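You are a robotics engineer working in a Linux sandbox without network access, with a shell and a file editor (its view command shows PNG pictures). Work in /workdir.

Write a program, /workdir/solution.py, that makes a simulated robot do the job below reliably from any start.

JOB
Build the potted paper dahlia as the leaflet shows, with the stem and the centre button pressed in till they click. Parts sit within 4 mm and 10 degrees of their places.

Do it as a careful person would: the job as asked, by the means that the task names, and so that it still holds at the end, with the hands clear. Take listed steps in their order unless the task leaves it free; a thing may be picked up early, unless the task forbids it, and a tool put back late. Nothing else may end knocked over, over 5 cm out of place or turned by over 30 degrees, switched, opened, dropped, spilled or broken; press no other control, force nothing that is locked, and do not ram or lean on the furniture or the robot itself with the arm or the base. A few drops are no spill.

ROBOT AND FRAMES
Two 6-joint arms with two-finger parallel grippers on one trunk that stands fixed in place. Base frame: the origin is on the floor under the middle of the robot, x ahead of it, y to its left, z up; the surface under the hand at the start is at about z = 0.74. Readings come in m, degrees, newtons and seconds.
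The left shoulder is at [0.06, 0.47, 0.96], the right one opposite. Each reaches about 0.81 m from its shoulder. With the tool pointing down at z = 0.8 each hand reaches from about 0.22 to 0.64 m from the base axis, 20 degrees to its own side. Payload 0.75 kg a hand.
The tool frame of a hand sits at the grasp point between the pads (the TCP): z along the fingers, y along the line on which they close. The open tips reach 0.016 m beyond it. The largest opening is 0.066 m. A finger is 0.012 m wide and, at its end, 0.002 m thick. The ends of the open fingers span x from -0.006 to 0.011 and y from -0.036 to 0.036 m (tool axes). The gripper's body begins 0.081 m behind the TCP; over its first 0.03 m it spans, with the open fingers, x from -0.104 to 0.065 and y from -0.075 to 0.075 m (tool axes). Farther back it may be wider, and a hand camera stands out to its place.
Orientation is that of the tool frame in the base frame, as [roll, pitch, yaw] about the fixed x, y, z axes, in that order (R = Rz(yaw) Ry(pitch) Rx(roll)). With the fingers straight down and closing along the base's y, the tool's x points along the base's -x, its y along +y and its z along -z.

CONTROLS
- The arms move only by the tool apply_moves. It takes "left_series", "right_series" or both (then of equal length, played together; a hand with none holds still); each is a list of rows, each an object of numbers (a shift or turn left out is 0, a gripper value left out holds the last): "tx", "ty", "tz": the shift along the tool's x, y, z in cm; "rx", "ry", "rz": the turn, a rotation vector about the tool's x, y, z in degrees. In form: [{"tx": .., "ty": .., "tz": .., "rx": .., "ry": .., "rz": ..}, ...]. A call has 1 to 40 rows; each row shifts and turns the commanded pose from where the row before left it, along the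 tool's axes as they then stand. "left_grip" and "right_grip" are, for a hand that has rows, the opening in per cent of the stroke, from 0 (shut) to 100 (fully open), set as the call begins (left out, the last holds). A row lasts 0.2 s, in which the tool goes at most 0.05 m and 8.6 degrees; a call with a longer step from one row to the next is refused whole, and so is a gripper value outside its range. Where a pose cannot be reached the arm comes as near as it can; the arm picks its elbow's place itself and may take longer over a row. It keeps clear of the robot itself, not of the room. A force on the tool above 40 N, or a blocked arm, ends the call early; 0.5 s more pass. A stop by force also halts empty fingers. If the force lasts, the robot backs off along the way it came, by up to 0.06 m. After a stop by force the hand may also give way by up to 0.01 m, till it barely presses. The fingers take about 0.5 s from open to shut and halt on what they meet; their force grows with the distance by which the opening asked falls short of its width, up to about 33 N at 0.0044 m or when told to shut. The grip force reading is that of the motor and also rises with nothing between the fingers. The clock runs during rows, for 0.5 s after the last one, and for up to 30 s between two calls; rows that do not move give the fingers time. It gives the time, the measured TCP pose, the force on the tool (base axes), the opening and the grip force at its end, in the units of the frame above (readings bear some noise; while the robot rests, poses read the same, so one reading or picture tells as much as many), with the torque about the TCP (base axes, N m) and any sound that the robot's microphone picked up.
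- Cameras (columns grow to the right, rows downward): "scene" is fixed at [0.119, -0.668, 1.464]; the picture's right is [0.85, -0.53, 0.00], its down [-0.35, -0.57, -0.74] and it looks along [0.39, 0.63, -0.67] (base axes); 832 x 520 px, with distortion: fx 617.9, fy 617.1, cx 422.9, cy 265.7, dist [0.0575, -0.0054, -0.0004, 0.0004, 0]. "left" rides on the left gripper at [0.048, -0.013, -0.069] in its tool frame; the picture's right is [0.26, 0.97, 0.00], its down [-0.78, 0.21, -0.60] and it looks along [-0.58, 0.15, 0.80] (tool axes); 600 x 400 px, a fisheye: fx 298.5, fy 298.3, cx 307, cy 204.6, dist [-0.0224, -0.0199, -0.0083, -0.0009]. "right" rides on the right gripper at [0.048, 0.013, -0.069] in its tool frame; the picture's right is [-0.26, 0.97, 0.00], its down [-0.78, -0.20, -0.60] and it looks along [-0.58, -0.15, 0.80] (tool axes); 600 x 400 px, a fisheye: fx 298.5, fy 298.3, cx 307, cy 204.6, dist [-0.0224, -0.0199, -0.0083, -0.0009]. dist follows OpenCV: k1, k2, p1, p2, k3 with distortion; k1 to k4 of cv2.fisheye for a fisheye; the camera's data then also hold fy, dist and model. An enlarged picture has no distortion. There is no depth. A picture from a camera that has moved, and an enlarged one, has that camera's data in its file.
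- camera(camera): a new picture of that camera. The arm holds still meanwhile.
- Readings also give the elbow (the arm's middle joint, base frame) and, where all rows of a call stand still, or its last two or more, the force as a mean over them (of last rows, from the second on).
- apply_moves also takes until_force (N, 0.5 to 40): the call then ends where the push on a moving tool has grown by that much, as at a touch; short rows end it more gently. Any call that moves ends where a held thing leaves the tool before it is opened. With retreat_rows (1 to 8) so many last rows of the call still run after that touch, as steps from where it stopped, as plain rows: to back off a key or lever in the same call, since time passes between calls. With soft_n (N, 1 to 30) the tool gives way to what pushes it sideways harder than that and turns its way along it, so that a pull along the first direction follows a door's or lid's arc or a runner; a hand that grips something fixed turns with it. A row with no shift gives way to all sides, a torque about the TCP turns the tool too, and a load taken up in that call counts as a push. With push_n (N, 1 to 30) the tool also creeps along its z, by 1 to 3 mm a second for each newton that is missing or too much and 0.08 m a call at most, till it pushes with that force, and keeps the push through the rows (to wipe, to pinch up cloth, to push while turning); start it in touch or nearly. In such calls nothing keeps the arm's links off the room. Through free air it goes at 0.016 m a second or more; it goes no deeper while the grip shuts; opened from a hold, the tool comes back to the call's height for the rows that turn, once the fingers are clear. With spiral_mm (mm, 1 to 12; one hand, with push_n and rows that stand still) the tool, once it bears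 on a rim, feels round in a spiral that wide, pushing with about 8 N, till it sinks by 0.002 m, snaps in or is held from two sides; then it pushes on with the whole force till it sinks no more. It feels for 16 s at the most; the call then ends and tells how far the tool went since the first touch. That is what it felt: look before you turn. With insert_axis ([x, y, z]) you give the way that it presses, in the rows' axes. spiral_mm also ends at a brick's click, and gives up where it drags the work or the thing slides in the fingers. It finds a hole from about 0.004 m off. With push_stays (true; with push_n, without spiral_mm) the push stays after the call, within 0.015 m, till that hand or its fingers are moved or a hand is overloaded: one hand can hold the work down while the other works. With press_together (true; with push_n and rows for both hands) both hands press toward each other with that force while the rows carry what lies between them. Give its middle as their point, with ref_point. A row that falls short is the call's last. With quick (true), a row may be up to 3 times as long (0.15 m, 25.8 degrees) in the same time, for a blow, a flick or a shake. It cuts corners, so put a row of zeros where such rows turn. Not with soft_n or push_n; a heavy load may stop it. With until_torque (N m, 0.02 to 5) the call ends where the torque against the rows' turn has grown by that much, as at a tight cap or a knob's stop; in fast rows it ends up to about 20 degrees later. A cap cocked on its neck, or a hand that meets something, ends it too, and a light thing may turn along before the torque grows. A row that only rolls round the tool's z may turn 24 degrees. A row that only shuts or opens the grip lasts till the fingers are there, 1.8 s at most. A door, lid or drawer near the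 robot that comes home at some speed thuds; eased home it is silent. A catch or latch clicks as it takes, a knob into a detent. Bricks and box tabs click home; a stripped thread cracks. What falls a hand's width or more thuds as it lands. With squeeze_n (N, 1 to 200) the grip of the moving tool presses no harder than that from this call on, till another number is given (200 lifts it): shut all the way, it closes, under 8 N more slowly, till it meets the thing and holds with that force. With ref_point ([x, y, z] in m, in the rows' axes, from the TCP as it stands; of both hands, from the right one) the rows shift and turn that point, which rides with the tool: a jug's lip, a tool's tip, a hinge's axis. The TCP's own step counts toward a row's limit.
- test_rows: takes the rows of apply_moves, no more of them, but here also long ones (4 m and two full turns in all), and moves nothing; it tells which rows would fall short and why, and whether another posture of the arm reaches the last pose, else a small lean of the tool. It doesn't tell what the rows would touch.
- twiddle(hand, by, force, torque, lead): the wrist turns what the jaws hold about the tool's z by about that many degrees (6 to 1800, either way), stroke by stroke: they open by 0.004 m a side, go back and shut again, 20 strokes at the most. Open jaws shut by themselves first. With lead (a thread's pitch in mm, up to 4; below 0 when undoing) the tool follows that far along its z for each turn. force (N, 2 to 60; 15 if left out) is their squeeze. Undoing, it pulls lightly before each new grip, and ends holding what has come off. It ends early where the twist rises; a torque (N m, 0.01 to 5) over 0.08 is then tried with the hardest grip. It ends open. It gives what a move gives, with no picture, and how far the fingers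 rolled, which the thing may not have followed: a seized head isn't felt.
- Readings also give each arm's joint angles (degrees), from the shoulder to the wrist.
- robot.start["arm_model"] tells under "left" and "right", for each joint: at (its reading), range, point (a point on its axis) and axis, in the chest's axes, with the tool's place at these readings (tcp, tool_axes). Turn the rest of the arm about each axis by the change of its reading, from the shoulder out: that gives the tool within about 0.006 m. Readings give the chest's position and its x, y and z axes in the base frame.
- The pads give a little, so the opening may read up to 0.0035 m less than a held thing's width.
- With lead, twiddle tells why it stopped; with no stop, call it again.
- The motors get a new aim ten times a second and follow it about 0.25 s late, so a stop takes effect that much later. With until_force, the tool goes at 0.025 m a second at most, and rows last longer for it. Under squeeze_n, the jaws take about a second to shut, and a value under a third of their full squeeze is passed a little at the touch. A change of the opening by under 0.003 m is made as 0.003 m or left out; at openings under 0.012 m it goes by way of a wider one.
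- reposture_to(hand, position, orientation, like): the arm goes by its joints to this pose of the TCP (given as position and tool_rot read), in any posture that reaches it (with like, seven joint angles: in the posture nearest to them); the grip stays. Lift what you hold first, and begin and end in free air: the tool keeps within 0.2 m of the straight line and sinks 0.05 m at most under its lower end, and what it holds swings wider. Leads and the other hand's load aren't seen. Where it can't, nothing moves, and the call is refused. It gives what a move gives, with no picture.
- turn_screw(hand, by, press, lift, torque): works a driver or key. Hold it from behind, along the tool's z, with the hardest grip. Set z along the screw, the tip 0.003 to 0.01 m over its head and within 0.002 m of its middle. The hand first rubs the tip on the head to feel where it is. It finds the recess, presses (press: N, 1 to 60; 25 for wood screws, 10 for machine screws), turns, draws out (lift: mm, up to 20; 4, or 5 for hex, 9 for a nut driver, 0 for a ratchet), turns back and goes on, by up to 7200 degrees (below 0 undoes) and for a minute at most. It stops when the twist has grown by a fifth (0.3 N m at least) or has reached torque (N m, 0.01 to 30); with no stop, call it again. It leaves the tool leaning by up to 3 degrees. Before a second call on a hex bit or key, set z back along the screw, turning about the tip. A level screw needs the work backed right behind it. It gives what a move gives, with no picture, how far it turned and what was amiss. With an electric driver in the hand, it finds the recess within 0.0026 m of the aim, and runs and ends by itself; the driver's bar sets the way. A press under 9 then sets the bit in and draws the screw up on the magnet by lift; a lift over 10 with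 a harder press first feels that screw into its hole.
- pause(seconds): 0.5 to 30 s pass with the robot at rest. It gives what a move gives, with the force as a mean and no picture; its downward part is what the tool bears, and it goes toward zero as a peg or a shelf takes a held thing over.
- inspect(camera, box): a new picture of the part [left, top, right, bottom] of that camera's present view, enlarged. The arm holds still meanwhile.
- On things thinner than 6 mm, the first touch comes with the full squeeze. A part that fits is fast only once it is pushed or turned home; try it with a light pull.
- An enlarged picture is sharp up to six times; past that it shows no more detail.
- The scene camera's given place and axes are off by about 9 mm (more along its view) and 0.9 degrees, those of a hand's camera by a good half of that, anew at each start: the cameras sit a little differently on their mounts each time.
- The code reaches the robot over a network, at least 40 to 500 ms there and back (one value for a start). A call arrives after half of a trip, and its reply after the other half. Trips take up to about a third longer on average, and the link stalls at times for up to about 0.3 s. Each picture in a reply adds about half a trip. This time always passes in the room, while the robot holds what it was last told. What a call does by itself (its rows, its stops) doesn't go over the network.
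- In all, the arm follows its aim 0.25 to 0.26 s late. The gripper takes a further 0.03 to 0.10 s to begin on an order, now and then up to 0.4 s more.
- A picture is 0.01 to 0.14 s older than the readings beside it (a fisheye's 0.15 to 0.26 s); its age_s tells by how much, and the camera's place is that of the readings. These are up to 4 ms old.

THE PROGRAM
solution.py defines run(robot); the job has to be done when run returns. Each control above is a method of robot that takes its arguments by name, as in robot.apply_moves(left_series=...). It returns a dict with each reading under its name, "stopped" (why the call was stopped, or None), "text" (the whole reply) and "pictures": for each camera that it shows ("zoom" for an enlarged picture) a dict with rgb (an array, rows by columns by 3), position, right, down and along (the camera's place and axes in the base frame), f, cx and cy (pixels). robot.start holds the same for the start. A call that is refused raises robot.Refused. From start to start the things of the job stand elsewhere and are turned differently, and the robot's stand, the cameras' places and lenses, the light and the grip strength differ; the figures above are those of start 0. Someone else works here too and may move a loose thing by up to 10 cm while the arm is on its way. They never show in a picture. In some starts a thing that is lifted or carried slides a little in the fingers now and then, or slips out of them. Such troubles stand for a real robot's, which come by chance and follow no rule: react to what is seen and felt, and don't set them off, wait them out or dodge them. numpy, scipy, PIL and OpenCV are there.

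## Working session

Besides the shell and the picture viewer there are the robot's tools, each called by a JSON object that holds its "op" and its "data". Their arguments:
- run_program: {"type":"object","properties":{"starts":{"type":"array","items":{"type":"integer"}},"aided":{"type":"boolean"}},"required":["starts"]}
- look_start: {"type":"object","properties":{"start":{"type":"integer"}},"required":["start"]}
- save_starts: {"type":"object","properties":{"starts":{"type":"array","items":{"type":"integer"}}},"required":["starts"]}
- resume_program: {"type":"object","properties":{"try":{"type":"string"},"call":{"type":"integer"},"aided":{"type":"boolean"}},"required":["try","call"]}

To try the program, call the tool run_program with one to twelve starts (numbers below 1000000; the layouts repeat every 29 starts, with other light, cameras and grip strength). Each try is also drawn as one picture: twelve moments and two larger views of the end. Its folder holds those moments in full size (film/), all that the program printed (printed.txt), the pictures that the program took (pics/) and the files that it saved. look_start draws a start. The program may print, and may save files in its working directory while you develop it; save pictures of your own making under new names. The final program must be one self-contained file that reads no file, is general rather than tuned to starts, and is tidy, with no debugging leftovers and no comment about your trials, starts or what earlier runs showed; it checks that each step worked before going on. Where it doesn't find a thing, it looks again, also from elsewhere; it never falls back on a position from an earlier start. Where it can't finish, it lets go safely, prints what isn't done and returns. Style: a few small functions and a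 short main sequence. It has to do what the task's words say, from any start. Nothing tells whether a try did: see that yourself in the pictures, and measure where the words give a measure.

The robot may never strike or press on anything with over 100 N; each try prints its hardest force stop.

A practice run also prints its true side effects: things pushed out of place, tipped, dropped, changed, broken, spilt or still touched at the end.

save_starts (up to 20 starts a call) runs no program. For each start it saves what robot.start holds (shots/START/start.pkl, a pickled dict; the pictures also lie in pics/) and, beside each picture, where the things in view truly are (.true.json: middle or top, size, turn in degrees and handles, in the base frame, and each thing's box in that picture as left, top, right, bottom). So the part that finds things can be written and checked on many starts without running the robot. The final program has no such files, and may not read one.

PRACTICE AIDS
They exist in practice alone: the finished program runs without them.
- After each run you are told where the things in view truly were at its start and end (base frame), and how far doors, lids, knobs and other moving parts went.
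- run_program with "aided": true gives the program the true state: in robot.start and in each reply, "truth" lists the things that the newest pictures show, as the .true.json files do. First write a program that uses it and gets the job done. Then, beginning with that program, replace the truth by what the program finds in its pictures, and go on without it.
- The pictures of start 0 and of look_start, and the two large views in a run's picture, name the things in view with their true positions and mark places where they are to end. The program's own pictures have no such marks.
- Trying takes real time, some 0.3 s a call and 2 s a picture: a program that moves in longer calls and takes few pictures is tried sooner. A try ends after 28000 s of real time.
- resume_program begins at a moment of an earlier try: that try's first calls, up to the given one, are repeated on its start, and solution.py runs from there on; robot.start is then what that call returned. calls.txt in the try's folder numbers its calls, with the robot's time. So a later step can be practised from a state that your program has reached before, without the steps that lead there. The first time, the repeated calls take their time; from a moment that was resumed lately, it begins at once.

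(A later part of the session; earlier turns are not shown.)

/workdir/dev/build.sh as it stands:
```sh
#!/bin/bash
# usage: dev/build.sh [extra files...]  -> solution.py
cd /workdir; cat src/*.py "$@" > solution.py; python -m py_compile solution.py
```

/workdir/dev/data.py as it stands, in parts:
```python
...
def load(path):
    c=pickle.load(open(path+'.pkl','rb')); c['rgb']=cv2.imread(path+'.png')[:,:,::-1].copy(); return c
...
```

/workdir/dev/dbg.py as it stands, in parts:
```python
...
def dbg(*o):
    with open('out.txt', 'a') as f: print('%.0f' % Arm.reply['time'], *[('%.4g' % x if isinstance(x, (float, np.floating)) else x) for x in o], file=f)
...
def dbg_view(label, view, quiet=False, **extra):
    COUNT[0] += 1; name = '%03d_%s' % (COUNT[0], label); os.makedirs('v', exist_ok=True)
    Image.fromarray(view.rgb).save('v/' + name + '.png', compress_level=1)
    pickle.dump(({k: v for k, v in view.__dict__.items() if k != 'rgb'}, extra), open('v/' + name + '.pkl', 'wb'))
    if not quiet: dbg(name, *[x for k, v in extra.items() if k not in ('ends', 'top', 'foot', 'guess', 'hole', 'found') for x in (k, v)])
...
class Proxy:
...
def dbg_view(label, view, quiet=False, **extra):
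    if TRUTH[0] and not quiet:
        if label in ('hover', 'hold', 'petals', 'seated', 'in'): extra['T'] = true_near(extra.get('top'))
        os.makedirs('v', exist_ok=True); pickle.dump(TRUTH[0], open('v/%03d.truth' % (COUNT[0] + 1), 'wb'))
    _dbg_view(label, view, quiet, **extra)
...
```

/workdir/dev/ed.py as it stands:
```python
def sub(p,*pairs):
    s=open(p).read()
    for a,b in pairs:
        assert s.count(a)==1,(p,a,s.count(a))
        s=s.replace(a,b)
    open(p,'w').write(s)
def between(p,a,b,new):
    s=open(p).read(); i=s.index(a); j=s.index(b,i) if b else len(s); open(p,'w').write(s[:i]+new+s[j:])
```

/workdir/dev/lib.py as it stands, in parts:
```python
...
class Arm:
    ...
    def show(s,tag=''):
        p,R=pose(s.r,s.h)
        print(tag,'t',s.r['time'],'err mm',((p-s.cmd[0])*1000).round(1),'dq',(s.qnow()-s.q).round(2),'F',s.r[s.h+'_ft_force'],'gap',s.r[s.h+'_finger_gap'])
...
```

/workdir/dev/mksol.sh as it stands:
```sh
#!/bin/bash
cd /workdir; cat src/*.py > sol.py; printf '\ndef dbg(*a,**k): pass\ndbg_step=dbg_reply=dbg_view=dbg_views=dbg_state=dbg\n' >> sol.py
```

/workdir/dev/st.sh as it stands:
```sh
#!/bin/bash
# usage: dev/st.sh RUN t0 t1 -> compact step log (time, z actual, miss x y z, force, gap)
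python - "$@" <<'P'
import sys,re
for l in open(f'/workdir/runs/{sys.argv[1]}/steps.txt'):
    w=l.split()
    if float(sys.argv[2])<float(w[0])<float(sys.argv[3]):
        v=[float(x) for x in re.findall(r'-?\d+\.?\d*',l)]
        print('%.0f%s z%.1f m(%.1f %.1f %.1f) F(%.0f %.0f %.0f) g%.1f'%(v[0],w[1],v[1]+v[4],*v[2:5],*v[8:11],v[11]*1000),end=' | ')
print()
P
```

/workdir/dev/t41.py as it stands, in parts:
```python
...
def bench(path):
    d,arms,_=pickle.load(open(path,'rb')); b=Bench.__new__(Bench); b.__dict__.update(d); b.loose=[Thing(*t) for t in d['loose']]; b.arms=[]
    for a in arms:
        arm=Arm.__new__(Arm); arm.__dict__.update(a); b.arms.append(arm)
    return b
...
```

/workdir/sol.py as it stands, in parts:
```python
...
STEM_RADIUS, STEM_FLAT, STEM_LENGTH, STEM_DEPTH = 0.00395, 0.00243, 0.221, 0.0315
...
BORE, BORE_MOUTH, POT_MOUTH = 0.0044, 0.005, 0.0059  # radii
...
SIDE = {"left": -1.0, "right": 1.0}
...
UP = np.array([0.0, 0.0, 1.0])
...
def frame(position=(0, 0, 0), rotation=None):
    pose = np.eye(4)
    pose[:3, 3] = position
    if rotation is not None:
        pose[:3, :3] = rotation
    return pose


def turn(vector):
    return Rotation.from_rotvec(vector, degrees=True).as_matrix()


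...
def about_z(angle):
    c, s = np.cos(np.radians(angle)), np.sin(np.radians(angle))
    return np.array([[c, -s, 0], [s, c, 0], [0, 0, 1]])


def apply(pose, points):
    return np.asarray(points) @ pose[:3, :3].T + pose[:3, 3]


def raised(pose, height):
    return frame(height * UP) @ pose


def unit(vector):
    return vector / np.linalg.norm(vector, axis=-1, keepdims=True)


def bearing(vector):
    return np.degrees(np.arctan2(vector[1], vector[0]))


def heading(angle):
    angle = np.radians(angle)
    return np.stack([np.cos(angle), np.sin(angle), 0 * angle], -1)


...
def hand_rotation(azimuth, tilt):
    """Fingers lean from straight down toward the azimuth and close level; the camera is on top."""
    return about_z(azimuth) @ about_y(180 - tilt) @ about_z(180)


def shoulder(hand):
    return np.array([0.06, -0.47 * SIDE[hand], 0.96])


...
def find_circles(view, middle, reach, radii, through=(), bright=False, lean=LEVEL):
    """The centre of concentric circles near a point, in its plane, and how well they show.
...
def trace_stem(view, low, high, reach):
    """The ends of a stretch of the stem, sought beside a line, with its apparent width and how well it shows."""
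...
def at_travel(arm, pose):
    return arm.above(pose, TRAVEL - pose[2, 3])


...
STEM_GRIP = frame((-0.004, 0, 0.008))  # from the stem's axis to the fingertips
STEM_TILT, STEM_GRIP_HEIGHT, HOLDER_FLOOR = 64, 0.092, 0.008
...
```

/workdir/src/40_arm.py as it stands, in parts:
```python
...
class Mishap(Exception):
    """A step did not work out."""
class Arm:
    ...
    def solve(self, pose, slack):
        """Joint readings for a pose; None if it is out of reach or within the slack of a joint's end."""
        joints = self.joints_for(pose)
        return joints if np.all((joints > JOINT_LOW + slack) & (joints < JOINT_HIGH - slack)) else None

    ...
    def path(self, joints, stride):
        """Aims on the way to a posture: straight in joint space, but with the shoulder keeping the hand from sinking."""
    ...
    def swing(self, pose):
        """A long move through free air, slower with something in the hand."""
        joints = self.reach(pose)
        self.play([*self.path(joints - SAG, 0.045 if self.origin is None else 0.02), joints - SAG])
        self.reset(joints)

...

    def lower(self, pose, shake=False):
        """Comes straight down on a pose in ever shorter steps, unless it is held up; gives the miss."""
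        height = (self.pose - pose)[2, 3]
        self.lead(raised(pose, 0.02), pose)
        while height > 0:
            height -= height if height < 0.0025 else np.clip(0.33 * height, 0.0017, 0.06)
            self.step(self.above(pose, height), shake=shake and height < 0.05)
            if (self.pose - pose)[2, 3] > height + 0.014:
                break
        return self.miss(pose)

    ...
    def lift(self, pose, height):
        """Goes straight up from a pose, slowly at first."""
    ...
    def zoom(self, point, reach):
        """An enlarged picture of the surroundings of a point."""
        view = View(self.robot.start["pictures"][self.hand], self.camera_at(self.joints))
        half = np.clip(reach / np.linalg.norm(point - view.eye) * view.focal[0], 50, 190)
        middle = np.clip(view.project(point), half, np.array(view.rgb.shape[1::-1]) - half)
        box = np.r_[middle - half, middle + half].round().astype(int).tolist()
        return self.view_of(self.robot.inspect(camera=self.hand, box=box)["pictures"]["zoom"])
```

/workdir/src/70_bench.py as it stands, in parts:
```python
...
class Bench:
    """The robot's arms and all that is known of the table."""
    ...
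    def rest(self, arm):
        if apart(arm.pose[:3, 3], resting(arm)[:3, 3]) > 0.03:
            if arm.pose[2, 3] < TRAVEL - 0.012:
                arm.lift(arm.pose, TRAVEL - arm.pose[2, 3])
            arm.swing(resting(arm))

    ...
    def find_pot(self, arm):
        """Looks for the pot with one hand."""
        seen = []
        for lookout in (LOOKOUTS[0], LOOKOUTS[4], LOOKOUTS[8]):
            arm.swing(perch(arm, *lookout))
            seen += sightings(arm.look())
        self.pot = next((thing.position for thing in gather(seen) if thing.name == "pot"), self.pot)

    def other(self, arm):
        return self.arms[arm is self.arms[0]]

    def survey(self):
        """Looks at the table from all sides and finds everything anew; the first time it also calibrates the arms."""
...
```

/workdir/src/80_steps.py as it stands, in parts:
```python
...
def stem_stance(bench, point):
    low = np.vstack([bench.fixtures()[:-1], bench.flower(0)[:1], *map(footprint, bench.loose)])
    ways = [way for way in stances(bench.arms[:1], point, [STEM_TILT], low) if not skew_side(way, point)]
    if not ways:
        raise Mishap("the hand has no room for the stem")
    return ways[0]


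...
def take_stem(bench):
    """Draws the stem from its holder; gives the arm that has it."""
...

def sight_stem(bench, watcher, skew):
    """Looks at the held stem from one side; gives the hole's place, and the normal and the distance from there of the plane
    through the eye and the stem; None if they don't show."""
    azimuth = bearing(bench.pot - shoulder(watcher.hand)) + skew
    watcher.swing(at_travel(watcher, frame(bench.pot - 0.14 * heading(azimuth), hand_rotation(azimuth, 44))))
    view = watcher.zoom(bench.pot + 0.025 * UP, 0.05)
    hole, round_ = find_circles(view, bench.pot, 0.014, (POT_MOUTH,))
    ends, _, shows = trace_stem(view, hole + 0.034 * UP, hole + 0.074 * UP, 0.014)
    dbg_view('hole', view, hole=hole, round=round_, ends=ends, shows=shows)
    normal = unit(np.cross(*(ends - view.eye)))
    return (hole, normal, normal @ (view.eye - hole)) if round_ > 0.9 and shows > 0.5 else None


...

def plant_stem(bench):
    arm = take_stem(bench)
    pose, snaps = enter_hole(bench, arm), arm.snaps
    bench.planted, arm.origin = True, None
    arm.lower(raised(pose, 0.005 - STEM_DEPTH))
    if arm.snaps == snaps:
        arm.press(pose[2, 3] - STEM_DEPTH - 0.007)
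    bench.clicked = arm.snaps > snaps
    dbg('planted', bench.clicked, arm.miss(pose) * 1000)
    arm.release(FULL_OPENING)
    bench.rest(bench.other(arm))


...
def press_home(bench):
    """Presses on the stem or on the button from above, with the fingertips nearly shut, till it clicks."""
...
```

```bash
cd /workdir && python dev/t48.py runs/037_start* | cut -c1-170; ls runs | tail -20
```

```text
41 168 BAD grip 89.4 offset@791 [-1.2  0. ] next [-1.4  0. ] foot z [789.7 787.8] [786.2 786.1 786.  786. ] F 10.5
41 218 OK  grip 88.3 offset@791 [-0.2 -0.6] next [-0.4 -0.4] foot z [790.8 789.5] [776.2 773.  771.7 771.1] F 1.8
41 270 OK  grip 88.9 offset@791 [ 0.8 -0.6] next [ 0.6 -1.4] foot z [789.4 787.5] [776.4 774.9 772.6 772.2] F 1.2
41 326 OK  grip 89.0 offset@791 [-2.1  2.6] next [-2.   2.5] foot z [789.4 788.4] [778.  775.9 773.9 772.6] F 1.3
41 375 BAD grip 88.6 offset@791 [1.7 2.5] next [2.3 1.8] foot z [790.  789.7] [786.1 786.1 786.1 786.1] F 8.1
41 425 BAD grip 89.1 offset@791 [-1.5 -0.8] next [-0.6  0.2] foot z [789.5 787.4] [785.2 785.2 785.1 785. ] F 11.2
41 476 BAD grip 85.8 offset@791 [-1.5  0.8] next [-1.1  1.1] foot z [788.1 785.2] [780.9 781.9 780.1 778.9] F 1.5
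41 528 OK  grip 88.6 offset@791 [ 0.1 -0. ] next [ 0.3 -0.2] foot z [789.4 785.3] [766.8 764.3 763.2 762.6] F 1.4
41 582 BAD grip 88.5 offset@791 [-1.9  1. ] next [-1.4  1. ] foot z [787.7 787.5] [782.7 783.1 781.3 779.3] F 2.1
41 629 BAD grip 87.6 offset@791 [-0.1  0.4] next [0.3 0.7] foot z [790.5 789. ] [786.3 786.1 786.1 785.7] F 12.9
41 683 BAD grip 86.8 offset@791 [0.3 1.1] next [0.9 1.1] foot z [791.3 787.4] [785.9 785.8 785.1 783.6] F 16.0
41 736 BAD grip 82.7 offset@791 [-0.5 -0.1] next [-1.3  0.2] foot z [790.1 786.5] [785.8 785.6 785.7 783.1] F 16.1
41 787 OK  grip 78.7 offset@791 [ 0.3 -1. ] next [-1.1  0. ] foot z [789.6 787.3] [772.1 768.7 768.8 765.8] F 0.5
43 212 OK  grip 88.9 offset@791 [-1.6  1.4] next [-1.   0.4] foot z [791. 790.] [779.9 778.4 776.1 773.5] F 1.0
43 271 BAD grip 90.2 offset@791 [-0.1  2.1] next [-0.5  2.5] foot z [790.9 788.5] [785.7 785.5 785.3 785.2] F 9.8
43 338 OK  grip 89.2 offset@791 [0.3 0.6] next [1.6 0.5] foot z [791.3 789.2] [772.7 770.7 769.2 767.7] F 1.5
43 396 BAD grip 88.3 offset@791 [ 0.2 -1.1] next [-0.9 -2.4] foot z [791.  787.6] [787.2 787.1 787.3 787.1] F 9.1
43 462 OK  grip 89.1 offset@791 [-1.7  0.8] next [-0.1  0.3] foot z [788.  787.4] [774.8 773.5 771.  769.4] F 0.6
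43 520 BAD grip 90.0 offset@791 [-2.7  1. ] next [-2.7  0.7] foot z [788.3 788.3] [784.8 784.8 784.7 784.7] F 9.8
43 582 OK  grip 88.1 offset@791 [1.3 0.5] next [1.3 1.2] foot z [790.6 789.3] [772.5 769.4 769.7 769. ] F 0.5
43 644 OK  grip 90.3 offset@791 [ 0.1 -0.1] next [-0.3  0.2] foot z [791.3 788. ] [774.8 772.6 770.5 768.2] F 2.1
44 222 OK  grip 90.4 offset@791 [-1.4  0. ] next [-1.9 -0. ] foot z [790.5 787.9] [776.4 775.5 773.8 773.1] F 2.3
44 284 BAD grip 90.7 offset@791 [ 1.2 -0.3] next [ 2.  -0.5] foot z [790.8 789.5] [785.8 785.8 785.8 785.7] F 12.5
44 407 OK  grip 88.9 offset@791 [-0.7 -0.3] next [-0.4 -0.9] foot z [791.  789.3] [775.  773.3 771.7 768. ] F 1.5
44 475 BAD grip 89.2 offset@791 [-3.1  0.9] next [-2.6  1.1] foot z [790.  788.6] [786.7 786.5 786.3 786.5] F 11.0
44 541 OK  grip 88.7 offset@791 [-0.   0.7] next [-0.   0.5] foot z [789.4 788.9] [774.3 772.  771.2 769.6] F 1.7
44 616 OK  grip 90.3 offset@791 [0.3 2.2] next [0.3 2.1] foot z [790.6 789.2] [774.6 773.4 772.4 771. ] F 2.0
44 691 OK  grip 89.2 offset@791 [-1.8  0.5] next [-2.  -0.6] foot z [790.1 789.4] [777.9 776.6 775.9 774. ] F 2.0
46 182 OK  grip 88.0 offset@791 [-1.9  1.5] next [-0.9  1.4] foot z [789.4 789. ] [778.7 779.2 778.9 775.2] F 0.8
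46 232 BAD grip 88.2 offset@791 [-0.8 -1.6] next [-0.8 -1.5] foot z [791.4 789.1] [786.1 786.2 785.9 785.9] F 8.4
46 282 BAD grip 87.5 offset@791 [-0.7  0.6] next [-0.6  0.3] foot z [791.5 789. ] [786.2 786.2 786.1 785.9] F 12.4
46 333 BAD grip 87.3 offset@791 [-0.5  1.1] next [-0.9  0.7] foot z [787.2 786.5] [786.  785.8 785.9 785.7] F 15.8
46 386 OK  grip 86.0 offset@791 [0.4 0.3] next [-0.6  0.4] foot z [789.3 786.7] [769.9 768.7 766.7 765.2] F 2.1
46 439 BAD grip 87.5 offset@791 [-0.6  2.4] next [-0.3  2.6] foot z [791.1 790. ] [784.8 784.8 784.8 784.7] F 6.6
46 492 BAD grip 86.6 offset@791 [0.2 0.5] next [1.2 0.5] foot z [788.3 787.5] [785.6 785.4 785.4 785.3] F 12.4
46 550 OK  grip 85.0 offset@791 [-0.5  0.1] next [0.6 0.1] foot z [788.2 787.2] [773.2 771.7 770.5 769.5] F 1.1
46 602 BAD grip 83.0 offset@791 [ 1.4 -0.7] next [ 1.3 -0.7] foot z [790.  788.7] [790.  788.7 788.7 788.7] F 5.5
46 656 BAD grip 86.4 offset@791 [-2.6  1.1] next [-1.5  0.7] foot z [790.8 790.9] [786.9 785.4 785.5 785.4] F 6.0
46 710 OK  grip 85.0 offset@791 [-1.1  0.2] next [-0.1 -0.3] foot z [789.1 788.8] [776.3 774.7 772.5 772.5] F 1.6
46 762 OK  grip 83.2 offset@791 [-0.6  0.6] next [-1.   1.4] foot z [788.  786.9] [783.8 782.  778.6 777.5] F 1.4
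73 172 BAD grip 89.4 offset@791 [-1.7  0.3] next [-1.8  0.4] foot z [789.  786.6] [786.2 786.1 786.  786. ] F 12.4
73 229 OK  grip 87.6 offset@791 [-1.8  1.3] next [-2.1  1.5] foot z [791.2 788.6] [777.2 777.2 776.1 773.3] F 2.4
73 289 OK  grip 88.6 offset@791 [-1.9  0.3] next [-1.9  0.7] foot z [790.6 787.2] [777.3 776.  774.7 774. ] F 1.1
73 347 OK  grip 89.6 offset@791 [-1.   0.7] next [-1.2  0.7] foot z [790.  789.3] [777.6 777.6 775.  772.7] F 1.2
73 407 OK  grip 88.7 offset@791 [ 0.1 -1.7] next [-1.4 -0.7] foot z [791.3 788.4] [778.6 777.7 775.  774.4] F 1.8
73 465 OK  grip 88.2 offset@791 [-1.1  0.7] next [-2.   0.3] foot z [789.7 788.7] [779.3 777.8 777.1 775.1] F 1.3
77 204 BAD grip 88.5 offset@791 [-0.3 -0.4] next [-1.7  0.5] foot z [791.4 788.2] [786.2 786.4 786.3 786.1] F 9.0
77 260 BAD grip 85.8 offset@791 [-0.3 -0.3] next [-0.1 -1.9] foot z [789.2 789. ] [789.  789.  788.8 788.9] F 10.3
77 318 BAD grip 87.2 offset@791 [-1.6  0.7] next [-1.8  0.7] foot z [790.2 788.6] [787.1 787.1 786.7 786.2] F 11.5
77 377 OK  grip 86.8 offset@791 [-0.2  0.2] next [-0.6 -0.1] foot z [789.1 787.3] [775.2 772.2 769.8 768.3] F 1.5
77 436 BAD grip 85.8 offset@791 [1.8 0.8] next [2.  0.6] foot z [789.4 787.7] [787.7 787.7 787.6 787.8] F 5.0
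77 498 BAD grip 86.8 offset@791 [0.6 0.5] next [0.5 1. ] foot z [791.2 789.5] [786.7 786.4 786.4 785.4] F 11.8
77 560 OK  grip 85.2 offset@791 [1.2 0.2] next [0.7 0.1] foot z [790.8 788.2] [776.4 775.3 772.5 770.2] F 1.0
77 622 BAD grip 84.2 offset@791 [ 0.8 -3.3] next [ 0.3 -2.9] foot z [789.8 788.5] [789.8 788.5 788.9 787.8] F 6.5
77 685 OK  grip 83.9 offset@791 [1.  0.6] next [0.  0.7] foot z [789.5 787.4] [781.  779.  777.1 776.2] F 2.2
77 748 BAD grip 84.5 offset@791 [-1.4  0.8] next [0.4 0.1] foot z [790.  788.4] [788.4 787.1 786.4 785.3] F 1.9
77 809 OK  grip 84.6 offset@791 [-0.2  0.5] next [ 0.4 -0.5] foot z [788.7 786.8] [781.5 778.1 775.5 774. ] F 1.6
77 871 BAD grip 84.5 offset@791 [-2.9  0.4] next [-3.4  1.2] foot z [791.2 790.2] [786.9 786.5 786.7 786.6] F 5.2
77 934 OK  grip 83.6 offset@791 [-0.1  0.4] next [ 0.3 -0.1] foot z [787.4 784.5] [778.9 777.  776.2 774.4] F 1.6
034_start48
035_start0
036_start58
036_start59
036_start60
036_start61
036_start62
036_start63
036_start64
036_start65
036_start70
036_start73
036_start75
036_start77
037_start41
037_start43
037_start44
037_start46
037_start73
037_start77
```

```bash
cd /workdir && grep -v '^   ' runs/037_start77/out.txt | cut -c1-150 | head -40; cat src/35_fine.py
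```

```text
91 calibration 0.4742
91 survey [0.37 0.   0.79] [0.49 0.09 0.74] 
91 side [265.58 -76.15 747.  ] [10.78 11.47] 54.73 16
91 side [498.22 -79.02 747.  ] [10.2  12.47] 96.82 16
91 side [ 409.19 -168.4   747.  ] [10.82 11.71] 88.79 13
91 parts lost [] built 0 []
120 019_top shows 1.304 off [0.8 3.1 0. ]
133 020_stem width 0.0075 shows 0.9113
167 021_hole round 1.335 shows 0.9017
177 022_hole round 1.26 shows 0.9286
177 hole [-1.77  0.05  0.  ] [-1.45  1.24 -0.01] [-0.3  0.6  0. ]
177 OFF [-0. -0.  0.]
204 entry False [ 1.75 -4.93  5.59]
227 023_hole round 1.352 shows 0.9599
238 024_hole round 1.237 shows 0.9038
238 hole [-1.32  3.69  0.  ] [2.22 0.54 0.  ] [ 0.4 -0.4  0. ]
238 OFF [0. 0. 0.]
260 entry False [ 1.44 -5.99  6.27]
285 025_hole round 1.36 shows 0.9063
296 026_hole round 1.333 shows 0.9252
296 hole [-1.29  2.71  0.  ] [ 1.8  -0.2   0.01] [-0.8  0.5  0. ]
296 OFF [0. 0. 0.]
318 entry False [ 2.4  -7.02  7.63]
341 027_hole round 1.288 shows 0.9491
351 028_hole round 1.269 shows 0.907
351 hole [-1.1   6.04  0.  ] [2.9  0.23 0.01] [ 0.6 -0.2  0. ]
351 OFF [0. 0. 0.]
377 entry True [ 0.19  0.82 -8.44]
401 029_hole round 1.295 shows 0.9451
412 030_hole round 1.345 shows 0.923
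412 hole [-0.18  8.65  0.  ] [4.23 0.69 0.02] [-0.9  0.6  0. ]
412 OFF [-0.81 -1.26  0.  ]
436 entry False [ 2.96 -4.19  4.14]
459 031_hole round 1.339 shows 0.9475
470 032_hole round 1.286 shows 0.9
470 hole [-1.    4.57  0.  ] [1.4  0.53 0.01] [ 0.5 -0.5  0. ]
470 OFF [0. 0. 0.]
498 entry False [ 0.61 -5.6   5.32]
522 033_hole round 1.311 shows 0.8953
533 034_hole round 1.189 shows 0.9223


# ---------------------------------------------------------------- close looks

def edge_field(view, grid, signed=False):
    """Edges as complex numbers, faint and strong ones nearly alike: the way that green darkens, or else the doubled angle across them."""
    logs = cv2.GaussianBlur(np.log(view.sample(grid) + 8.0), (0, 0), 1.5 if signed else 1.2)
    slope = cv2.Sobel(logs, -1, 1, 0, scale=1 / 8) + 1j * cv2.Sobel(logs, -1, 0, 1, scale=1 / 8)
    if signed:
        strength = abs(slope[..., 1]) + 1e-9
        return -slope[..., 1] / strength * np.minimum(np.log1p(strength / 0.01), 1.5)
    field = (slope ** 2).sum(axis=-1)
    strength = np.sqrt(abs(field)) + 1e-9
    return field / strength ** 2 * np.log1p(strength / 0.015)


def circle_scores(field, grid, radii, order=2):
    """How well concentric circles show in a field of edges round each inner point of its grid, and those points."""
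    step = np.linalg.norm(grid[0, 1] - grid[0, 0])
    offsets = plan_grid(np.zeros(3), max(radii) + 4 * step, step)
    ring = sum(np.exp(-0.5 * ((apart(offsets, 0) - radius) / (1.3 * step)) ** 2) / radius for radius in radii)
    kernel = ring / ring.sum() * np.exp(1j * order * np.arctan2(offsets[..., 1], offsets[..., 0]))
    score = sum(cv2.matchTemplate(part(field).astype(np.float32), part(kernel).astype(np.float32), cv2.TM_CCORR) for part in (np.real, np.imag))
    inner = slice(len(offsets) // 2, -(len(offsets) // 2))
    return score, grid[inner, inner]


def best_of(scores, points):
    return points.reshape(-1, 3)[scores.argmax()], scores.max()


def find_circles(view, middle, reach, radii, through=(), bright=False, lean=LEVEL):
    """The centre of concentric circles near a point, in its plane, and how well they show.
    With through, only what is seen through bore openings at these points counts; with bright, only a bright disc."""
    step = 0.0001 if reach + max(radii) < 0.026 else 0.0002
    grid = plan_grid(middle, reach + max(radii) + 5 * step, step, lean)
    field = edge_field(view, grid, bright)
    for opening in through:
        field *= apart(view.eye + (grid - view.eye) * (opening - view.eye)[2] / (middle - view.eye)[2], opening) < BORE - 0.0004
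    return best_of(*circle_scores(field, grid, radii, 1 if bright else 2))


def hub_circles(part):
    return (part.hub,) if part is PARTS["button"] else (BORE, BORE_MOUTH, part.hub)


def find_hub(view, part, guess, reach, depth, lean=LEVEL):
    """The middle of a hub's top, whose distance is told by its apparent size, and how well it shows."""
    rises = np.arange(-depth, depth + 1e-6, 0.001)
    fits = [find_circles(view, guess + (view.eye - guess) * rise / (view.eye - guess)[2], reach, hub_circles(part), lean=lean) for rise in rises]
    scores = np.array([score for _, score in fits])
    weights = np.maximum(scores - 0.93 * scores.max(), 1e-9)
    return weights @ np.array([middle for middle, _ in fits]) / weights.sum(), scores.max()


def petal_turn(view, top, part, facing=0.0, spread=180.0):
    """The bearing of a petal's tip, from the slant of the petals' flanks within a spread of bearings."""
    bearings = facing + np.arange(-spread, spread, 1.0)
    radii = np.linspace(0.37, 0.53, 20)[:, None, None] * (part.length + 0.003)
    points = top + (part.rim - part.height) * UP + radii * heading(bearings)
    warm = view.tone_at(points) @ (1, -0.8, 0)
    own = np.median(warm[0])
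    near = cv2.dilate(cv2.erode((abs(warm - own) < 0.07 + 0.1 * abs(own)).astype(np.uint8), np.ones((3, 3))), np.ones((5, 7)))
    slant = (edge_field(view, points).imag * near)[2:].sum(axis=0)
    return np.degrees(np.angle(-1j * slant @ np.exp(1j * np.radians(part.tips * bearings)))) / part.tips


def leaf_turn(view, top, part, guess):
    """The bearing of a pair of leaves near a guess, at which their flanks have green inside and none outside."""
    shares, bearings = np.linspace(0.3, 0.49, 20), guess + np.arange(-90, 270, 0.5)
    points = top + (part.rim - part.height) * UP + shares[:, None, None] * part.length * heading(bearings)
    green = cv2.GaussianBlur(colour_masks(view.tone_at(points))["green"].astype(np.float32), (15, 1), 3)
    flanks = np.round(240 * (0.512 - shares)).astype(int)
    score = sum(np.roll(rise, flank) - np.roll(rise, -flank) for rise, flank in zip(np.gradient(green, axis=1), flanks))
    return bearings[120 + (score[120:240] + score[480:600]).argmax()]


def turned_by(view, top, part, guess):
    """How far a part below the hand is turned from a guess."""
    found = leaf_turn(view, top, part, guess) if part.tips == 2 else petal_turn(view, top, part, bearing(view.hand[:3, 2]), 60)
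    return wrap(found - guess, 360 / part.tips)


def trace_stem(view, low, high, reach):
    """The ends of a stretch of the stem, sought beside a line, with its apparent width and how well it shows."""
    step, along = 0.0001, np.linspace(0, 1, 60)[:, None]
    across = unit(np.cross(high - low, low - view.eye))
    offsets = np.arange(-reach - 0.006, reach + 0.006, step)
    tone = tones(cv2.GaussianBlur(view.sample((low + along * (high - low))[:, None] + offsets[:, None] * across), (0, 0), 1.0))
    columns, leans = np.arange(len(offsets)), np.arange(-80, 81)
    sheared = np.clip(columns + np.round(leans[:, None, None] * (along - 0.5)).astype(int), 0, len(offsets) - 1)
    green, slope = (image[np.arange(len(along))[:, None], sheared].mean(axis=1)
                    for image in (np.clip(-tone[..., 0] / 0.15, 0, 1), np.clip(np.gradient(tone[..., 2], axis=1), -0.25, 0.25)))
    band = cv2.blur(green, (71, 1)) - cv2.blur(green, (121, 1))
    lean, column = np.unravel_index(band.argmax(), band.shape)
    edges = []
    for side in (-1, 1):
        near = (abs(columns - column - side * STEM_RADIUS / step) < 9) * (abs(leans - leans[lean]) < 12)[:, None]
        row, edge = np.unravel_index((side * slope * near).argmax(), near.shape)
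        edges.append(offsets[edge] + np.array([-0.5, 0.5]) * leans[row] * step)
    return np.array([low, high]) + np.mean(edges, axis=0)[:, None] * across, np.mean(edges[1] - edges[0]), band.max() / 0.41
```

```bash
cd /workdir && python - <<'P'
import pickle
T=pickle.load(open('runs/037_start77/v/022.truth','rb'))
T=T['things'] if isinstance(T,dict) else T
for x in T:
    if x['name'] in('flower stem','weighted clay pot'): print(x)
P
dev/st.sh 037_start77 177 205; dev/st.sh 037_start73 150 173
```

```text
{'name': 'weighted clay pot', 'centre': [0.365, 0.005, 0.765], 'size': [0.088, 0.088, 0.05], 'yaw': 94.0, 'tilt': 0, 'foot_top_z': [0.74, 0.79]}
{'name': 'flower stem', 'centre': [0.364, 0.008, 0.919], 'size': [0.008, 0.008, 0.221], 'yaw': -12.0, 'tilt': 1, 'foot_top_z': [0.809, 1.03]}
179l z901.7 m(1.1 2.1 -1.3) F(0 0 -3) g6.6 | 180l z908.4 m(1.8 0.9 -0.6) F(0 1 -4) g6.6 | 181l z918.1 m(1.0 0.1 -0.9) F(0 0 -3) g6.6 | 183l z905.6 m(-0.3 -1.4 0.7) F(0 -1 1) g6.6 | 184l z895.9 m(-0.7 -0.1 -0.1) F(0 -0 2) g6.6 | 186l z890.2 m(-0.1 -0.2 0.1) F(0 -0 2) g6.6 | 187l z885.7 m(-0.0 -0.2 -0.4) F(1 -1 2) g6.6 | 189l z882.5 m(-0.8 0.3 -0.9) F(1 -1 1) g6.6 | 190l z881.2 m(-0.8 -0.2 -0.5) F(0 -0 2) g6.6 | 192l z879.9 m(-0.3 -0.4 -0.1) F(0 0 2) g6.6 | 193l z876.7 m(-1.7 0.5 -1.3) F(-1 2 2) g6.6 | 194l z875.9 m(-2.3 0.8 -2.1) F(-2 3 2) g6.6 | 196l z875.4 m(-2.8 1.1 -2.6) F(-3 3 1) g6.6 | 197l z875.0 m(-2.7 1.5 -3.0) F(-2 2 0) g6.6 | 199l z875.2 m(-2.7 1.4 -2.8) F(-4 3 1) g6.6 | 200l z874.7 m(-0.4 -1.5 2.6) F(-3 1 2) g6.6 | 202l z874.9 m(0.3 -2.7 4.8) F(-0 1 3) g6.6 | 203l z874.8 m(0.7 -4.0 6.4) F(-2 1 6) g6.6 | 204l z874.6 m(1.8 -4.9 8.6) F(-2 1 9) g6.6 | 
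150l z898.6 m(-0.2 0.7 -3.7) F(0 0 -3) g5.0 | 151l z905.7 m(0.6 0.5 -2.6) F(-0 -0 -3) g5.0 | 152l z917.1 m(0.2 0.4 -1.2) F(-1 0 -2) g5.0 | 153l z907.0 m(1.1 -0.6 3.0) F(1 -0 2) g5.0 | 154l z895.1 m(0.7 0.2 -0.1) F(1 -1 1) g5.0 | 156l z888.6 m(0.4 0.1 -0.7) F(-1 1 2) g5.0 | 157l z886.0 m(-0.2 0.7 0.7) F(2 -0 2) g5.0 | 158l z882.6 m(0.2 0.1 -0.1) F(0 -1 2) g5.0 | 159l z881.0 m(-1.2 0.5 0.1) F(2 -1 0) g5.0 | 160l z878.4 m(-1.7 0.3 -0.8) F(-2 0 1) g5.0 | 162l z876.0 m(-1.8 0.4 -1.3) F(-0 0 0) g5.0 | 163l z875.5 m(-1.3 0.6 -1.8) F(-2 2 2) g5.0 | 164l z875.6 m(-1.2 0.8 -1.7) F(-3 1 2) g5.0 | 165l z875.6 m(-1.4 0.7 -1.7) F(1 1 0) g5.0 | 166l z875.7 m(-1.9 0.0 -1.6) F(-4 2 2) g5.0 | 168l z875.5 m(-0.7 -1.6 3.2) F(-4 3 3) g5.0 | 169l z875.6 m(0.5 -3.2 5.6) F(-1 2 4) g5.0 | 170l z875.5 m(1.6 -5.1 7.2) F(-2 2 9) g5.0 | 171l z875.4 m(1.8 -5.7 8.8) F(-2 1 9) g5.0 | 172l z875.4 m(3.0 -6.6 10.1) F(-0 -1 12) g5.0 | 
```

```bash
cd /workdir && dev/mksol.sh; python - <<'P'
from sol import *
np.set_printoptions(precision=4,suppress=True)
print(frame(STEM_GRIP_HEIGHT * UP, hand_rotation(0, STEM_TILT)) @ STEM_GRIP)
import pickle
for r in (77,73,41):
  for n in ('019','020','021'):
    T=pickle.load(open(f'runs/037_start{r}/v/{n}.truth','rb'))
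    T=T['things'] if isinstance(T,dict) else T
    print(r,n,[ (x['centre'],x['foot_top_z'],x['tilt']) for x in T if x['name'] in('flower stem',)])
P
dev/st.sh 037_start77 120 160; cat src/10_geometry.py | head -60
```

```text
[[ 0.4384  0.      0.8988  0.0054]
 [ 0.     -1.      0.     -0.    ]
 [ 0.8988  0.     -0.4384  0.0849]
 [ 0.      0.      0.      1.    ]]
77 019 [([0.481, 0.099, 0.858], [0.748, 0.969], 2)]
77 020 [([0.481, 0.099, 0.858], [0.748, 0.969], 2)]
77 021 [([0.365, 0.007, 0.921], [0.811, 1.031], 1)]
73 019 [([0.64, 0.064, 0.858], [0.748, 0.969], 2)]
73 020 [([0.64, 0.064, 0.858], [0.748, 0.969], 2)]
73 021 [([0.491, 0.082, 0.92], [0.81, 1.031], 1)]
41 019 [([0.557, 0.035, 0.858], [0.748, 0.969], 2)]
41 020 [([0.557, 0.035, 0.858], [0.748, 0.969], 2)]
41 021 [([0.421, -0.029, 0.921], [0.81, 1.031], 2)]
122l z975.0 m(-0.7 -1.2 2.3) F(2 -1 1) g66.1 | 123l z937.8 m(1.2 -0.9 1.4) F(0 -0 2) g66.1 | 124l z913.8 m(1.4 0.1 1.6) F(1 -0 2) g66.1 | 125l z897.0 m(2.1 -0.3 1.1) F(1 0 2) g66.1 | 126l z886.1 m(1.5 0.6 1.1) F(1 -2 2) g66.1 | 127l z877.4 m(1.6 0.9 -0.3) F(1 -1 1) g66.1 | 128l z872.2 m(1.0 1.0 -0.6) F(2 -1 1) g66.1 | 129l z868.5 m(0.9 0.3 -0.9) F(1 -0 2) g66.1 | 130l z867.0 m(0.4 0.5 -0.4) F(1 -1 2) g66.1 | 131l z865.4 m(0.1 0.5 -0.3) F(2 -1 2) g66.1 | 132l z862.5 m(0.0 0.7 -1.5) F(0 0 2) g66.1 | 133l z862.0 m(-0.5 0.9 -0.9) F(1 -0 1) g66.1 | 135l z851.2 m(-0.9 0.2 -1.2) F(-3 1 1) g66.1 | 136l z844.9 m(-0.7 0.6 -1.1) F(-2 3 2) g66.1 | 137l z841.5 m(-0.8 0.4 -0.2) F(-4 2 2) g66.1 | 138l z838.3 m(-0.9 0.3 -0.5) F(-3 2 1) g66.1 | 139l z837.1 m(-1.0 0.2 0.3) F(-3 3 2) g66.1 | 140l z834.9 m(-0.7 0.4 -0.2) F(-3 2 3) g66.1 | 141l z832.4 m(0.1 -0.5 -0.6) F(-4 2 2) g66.1 | 144l z833.9 m(-0.8 -0.7 -3.0) F(3 -2 -2) g6.6 | 145l z842.2 m(0.4 -0.2 -0.7) F(4 -3 -4) g6.6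 | 146l z852.4 m(0.4 -0.2 -0.5) F(3 -3 -3) g6.6 | 147l z873.0 m(0.1 -0.3 0.1) F(4 -2 -3) g6.6 | 149l z909.0 m(-2.8 2.2 -3.9) F(2 -0 -2) g6.6 | 150l z928.0 m(-2.5 2.0 -4.9) F(-1 -0 -3) g6.6 | 155l z919.1 m(1.8 1.5 -0.4) F(-0 -0 2) g6.6 | 156l z912.9 m(1.0 0.8 0.7) F(1 -1 2) g6.6 | 157l z909.0 m(1.7 0.8 1.4) F(1 0 2) g6.6 | 158l z904.9 m(1.2 0.4 0.5) F(1 -0 2) g6.6 | 159l z901.9 m(1.2 0.5 -0.3) F(1 -1 1) g6.6 | 
# ---------------------------------------------------------------- geometry

SIDE = {"left": -1.0, "right": 1.0}
UPPER_ARM, ELBOW_OFFSET, FOREARM, HAND = 0.3, 0.06, 0.2996, 0.1997
JOINT_LOW = np.array([-175, -104, 14, -175, 2, -175])
JOINT_HIGH = np.array([175, 71, 178, 175, 126, 175])
SLACK = np.array([5, 1.7, 10, 45, 14, 4])  # what a plan leaves free of these ranges
UP = np.array([0.0, 0.0, 1.0])
LEVEL = np.eye(3)


def frame(position=(0, 0, 0), rotation=None):
    pose = np.eye(4)
    pose[:3, 3] = position
    if rotation is not None:
        pose[:3, :3] = rotation
    return pose


def turn(vector):
    return Rotation.from_rotvec(vector, degrees=True).as_matrix()


def turn_of(rotation):
    return Rotation.from_matrix(rotation).as_rotvec(degrees=True)


def about_y(angle):
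    c, s = np.cos(np.radians(angle)), np.sin(np.radians(angle))
    return np.array([[c, 0, s], [0, 1, 0], [-s, 0, c]])


def about_z(angle):
    c, s = np.cos(np.radians(angle)), np.sin(np.radians(angle))
    return np.array([[c, -s, 0], [s, c, 0], [0, 0, 1]])


def apply(pose, points):
    return np.asarray(points) @ pose[:3, :3].T + pose[:3, 3]


def raised(pose, height):
    return frame(height * UP) @ pose


def unit(vector):
    return vector / np.linalg.norm(vector, axis=-1, keepdims=True)


def bearing(vector):
    return np.degrees(np.arctan2(vector[1], vector[0]))


def heading(angle):
    angle = np.radians(angle)
    return np.stack([np.cos(angle), np.sin(angle), 0 * angle], -1)


def wrap(angle, period=360.0):
    return (angle + period / 2) % period - period / 2
```

```bash
cd /workdir && ls runs/037_start77 | head; grep -n '' runs/037_start77/calls.txt | sed -n 95,125p | cut -c1-200; dev/st.sh 037_start77 159 180; sed -n 1,200p src/20_view.py | head -40
```

```text
calls.txt
film
film.png
out.txt
pics
printed.txt
solution.py
steps.txt
v
95:95 153.6 s reposture_to
96:96 154.9 s apply_moves
97:97 155.9 s apply_moves
98:98 157.0 s apply_moves
99:99 158.0 s apply_moves
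100:100 159.0 s apply_moves
101:101 160.1 s apply_moves
102:102 161.1 s apply_moves
103:103 162.1 s apply_moves
104:104 165.5 s apply_moves
105:105 166.6 s reposture_to
106:106 166.9 s inspect
107:107 176.1 s apply_moves
108:108 177.1 s reposture_to
109:109 177.4 s inspect
110:110 179.0 s apply_moves
111:111 180.0 s apply_moves
112:112 181.0 s apply_moves
113:113 182.9 s apply_moves
114:114 184.3 s apply_moves
115:115 185.9 s apply_moves
116:116 187.4 s apply_moves
117:117 188.8 s apply_moves
118:118 190.3 s apply_moves
119:119 191.7 s apply_moves
120:120 193.1 s apply_moves
121:121 194.5 s apply_moves
122:122 196.0 s apply_moves
123:123 197.4 s apply_moves
124:124 198.8 s apply_moves
125:125 200.2 s apply_moves
160l z900.6 m(0.9 -0.4 0.1) F(1 -1 1) g6.6 | 161l z899.0 m(0.3 -0.6 0.2) F(1 -0 3) g6.6 | 162l z897.0 m(0.1 -0.4 -0.9) F(1 0 1) g6.6 | 179l z901.7 m(1.1 2.1 -1.3) F(0 0 -3) g6.6 | 
# ---------------------------------------------------------------- pictures

class View:
    """A picture with its camera's lens and pose, and the pose of the hand that took it."""

    def __init__(self, picture, pose=None, hand=None):
        self.rgb, self.hand = picture["rgb"], hand
        left, _, right = np.linalg.svd(np.array([picture["right"], picture["down"], picture["along"]]).T)
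        self.pose = frame(picture["position"], left @ right) if pose is None else pose
        self.focal = np.array([picture["f"], picture.get("fy", picture["f"])])
        self.middle = np.array([picture["cx"], picture["cy"]])
        self.fisheye = np.asarray(picture["dist"]) if picture.get("model") == "fisheye" else None

    @property
    def eye(self):
        return self.pose[:3, 3]

    def project(self, points):
        local = (np.asarray(points) - self.eye) @ self.pose[:3, :3]
        if self.fisheye is None:
            return local[..., :2] / np.maximum(local[..., 2:], 1e-6) * self.focal + self.middle
        radius = np.linalg.norm(local[..., :2], axis=-1, keepdims=True) + 1e-12
        angle = np.minimum(np.arctan2(radius, local[..., 2:]), 1.2)
        return local[..., :2] / radius * self._bent(angle) * self.focal + self.middle

    def ray(self, pixels):
        flat = (np.asarray(pixels, float) - self.middle) / self.focal
        radius = np.linalg.norm(flat, axis=-1, keepdims=True) + 1e-12
        angle = np.arctan(radius) if self.fisheye is None else radius.copy()
        for _ in range(0 if self.fisheye is None else 12):
            angle += radius - self._bent(angle)
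        return np.concatenate([flat / radius * np.sin(angle), np.cos(angle)], -1) @ self.pose[:3, :3].T

    def sample(self, points):
        """Colours at a two-dimensional array of points; black outside the picture."""
        pixels = self.project(points).astype(np.float32)
        return cv2.remap(self.rgb.astype(np.float32), pixels[..., 0], pixels[..., 1], cv2.INTER_LINEAR)

    def tone_at(self, points, blur=0.8):
        """Tones relative to the table's at a two-dimensional array of points."""
```

```bash
cd /workdir && python - <<'P'
import sys; sys.path.insert(0,'dev')
from ed import *
between('src/80_steps.py','def sight_stem','def plant_stem','''def sight_stem(bench, arm, skew):
    """Looks at the held stem from one side. Gives the hole's place, the normal and the distance from there of the plane through
    the eye and the stem, and the pose of the holding hand, which sinks a little as it waits; None if they don't show."""
    watcher = bench.other(arm)
    azimuth = bearing(bench.pot - shoulder(watcher.hand)) + skew
    watcher.swing(at_travel(watcher, frame(bench.pot - 0.14 * heading(azimuth), hand_rotation(azimuth, 44))))
    view = watcher.zoom(bench.pot + 0.025 * UP, 0.05)
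    hole, round_ = find_circles(view, bench.pot, 0.014, (POT_MOUTH,))
    ends, _, shows = trace_stem(view, hole + 0.034 * UP, hole + 0.074 * UP, 0.014)
    dbg_view('hole', view, hole=hole, round=round_, ends=ends, shows=shows, hand=arm.pose[:3, 3] * 1000, tip=apply(arm.pose, arm.focus) * 1000)
    normal = unit(np.cross(*(ends - view.eye)))
    return (hole, normal, normal @ (view.eye - hole), arm.pose) if round_ > 0.9 and shows > 0.5 else None


def measure_stem(bench, arm, hold):
    """The pose of the stem's foot in the hand, brought up to date by the other hand's camera; None if it doesn't show above the hole."""
    watcher = bench.other(arm)
    dbg('before', arm.pose[:3, 3] * 1000, apply(arm.pose, arm.focus) * 1000)
    sights = [sight_stem(bench, arm, skew) for skew in np.array([30, -30]) * np.sign(watcher.aim[5] * SIDE[watcher.hand])]
    if not all(sights):
        return None
    bench.pot = np.mean([hole for hole, *_ in sights], axis=0)
    planes = np.array([np.r_[normal, -normal @ bench.pot - distance] @ hand @ hold for _, normal, distance, hand in sights])
    low, high = (np.r_[np.linalg.solve(planes[:, :2], -planes[:, 2:] @ (height, 1)), height] for height in (0.0, 0.05))
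    dbg('hole', low * 1000, np.degrees(np.cross(UP, unit(high - low))), (sights[0][0] - sights[1][0]) * 1000)
    return hold @ frame(low, turn(np.degrees(np.cross(UP, unit(high - low)))))


def peck(arm, pose):
    """Tries the stem's foot at the hole's place and then round it, touching only lightly; gives the pose in which it goes in."""
    for offset in [np.zeros(3), *0.002 * heading(np.array([0, 120, 240]))]:
        aim = frame(offset) @ pose
        arm.lift(raised(aim, 0.01), 0.025)
        arm.lower(raised(aim, 0.008))
        miss = arm.lower(raised(aim, -0.008), give=0.0035)
        dbg('entry', miss[2] < 0.0035, offset * 1000, miss * 1000)
        if miss[2] < 0.0035:
            return aim
    return None


def enter_hole(bench, arm):
    """Sets the held stem into the hole; gives the hand's pose for its foot in the hole's mouth."""
    hold = np.linalg.inv(frame(STEM_GRIP_HEIGHT * UP, hand_rotation(0, STEM_TILT)) @ STEM_GRIP)
    for _ in range(8):
        upright = about_z(stem_stance(bench, bench.pot + (STEM_GRIP_HEIGHT - STEM_DEPTH) * UP).azimuth)
        pose = frame(bench.pot, upright) @ np.linalg.inv(hold)
        bench.rest(bench.other(arm))
        arm.swing(raised(pose, 0.06))
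        arm.focus = hold[:3, 3]
        arm.lower(raised(pose, 0.026))
        seen = measure_stem(bench, arm, hold)
        if seen is not None:
            arm.origin, hold, arm.focus = arm.origin @ hold @ np.linalg.inv(seen), seen, seen[:3, 3]
            entered = peck(arm, frame(bench.pot, upright) @ np.linalg.inv(hold))
            if entered is not None:
                return entered
        arm.lift(pose, 0.08)
        if seen is None:
            bench.find_pot(bench.other(arm))
    raise Mishap("the stem does not enter the hole")


''')
sub('src/40_arm.py',('''    def lower(self, pose, shake=False):
        """Comes straight down on a pose in ever shorter steps, unless it is held up; gives the miss."""
''','''    def lower(self, pose, shake=False, give=0.014):
        """Comes straight down on a pose in ever shorter steps, unless it is held up by more than it gives; gives the miss."""
'''),('> height + 0.014:','> height + give:'))
P
cat > dev/e26.py <<'P'

# stem entry test
def run(robot):
    robot = Proxy(robot); b = Bench(robot)
    b.survey(); b.turn = 90
    arm = take_stem(b)
    for _ in range(4):
        pose = enter_hole(b, arm)
        arm.lift(pose, 0.08)
    globals()['take_stem'] = lambda bench: arm
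    plant_stem(b)
    if not b.clicked: press_home(b)
P
sed -n '/def lower/,/return/p' src/40_arm.py; dev/build.sh dev/dbg.py dev/e26.py
```

```text
    def lower(self, pose, shake=False, give=0.014):
        """Comes straight down on a pose in ever shorter steps, unless it is held up by more than it gives; gives the miss."""
        height = (self.pose - pose)[2, 3]
        self.lead(raised(pose, 0.02), pose)
        while height > 0:
            height -= height if height < 0.0025 else np.clip(0.33 * height, 0.0017, 0.06)
            self.step(self.above(pose, height), shake=shake and height < 0.05)
            if (self.pose - pose)[2, 3] > height + give:
                break
        return self.miss(pose)
```

```bash
cd /workdir && python - <<'P'
import sys; sys.path.insert(0,'dev')
from ed import *
sub('src/80_steps.py',('''        arm.lower(raised(aim, 0.008))
        miss = arm.lower(raised(aim, -0.008), give=0.0035)
        dbg('entry', miss[2] < 0.0035, offset * 1000, miss * 1000)
        if miss[2] < 0.0035:
            return aim
''','''        arm.lower(raised(aim, 0.004))
        entered = all(arm.lower(raised(aim, -depth), give=0.0035)[2] < 0.003 for depth in (0.002, 0.008))
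        dbg('entry', entered, offset * 1000, arm.miss(aim) * 1000)
        if entered:
            return aim
'''))
P
dev/build.sh dev/dbg.py dev/e26.py
```

```text
(no output)
```

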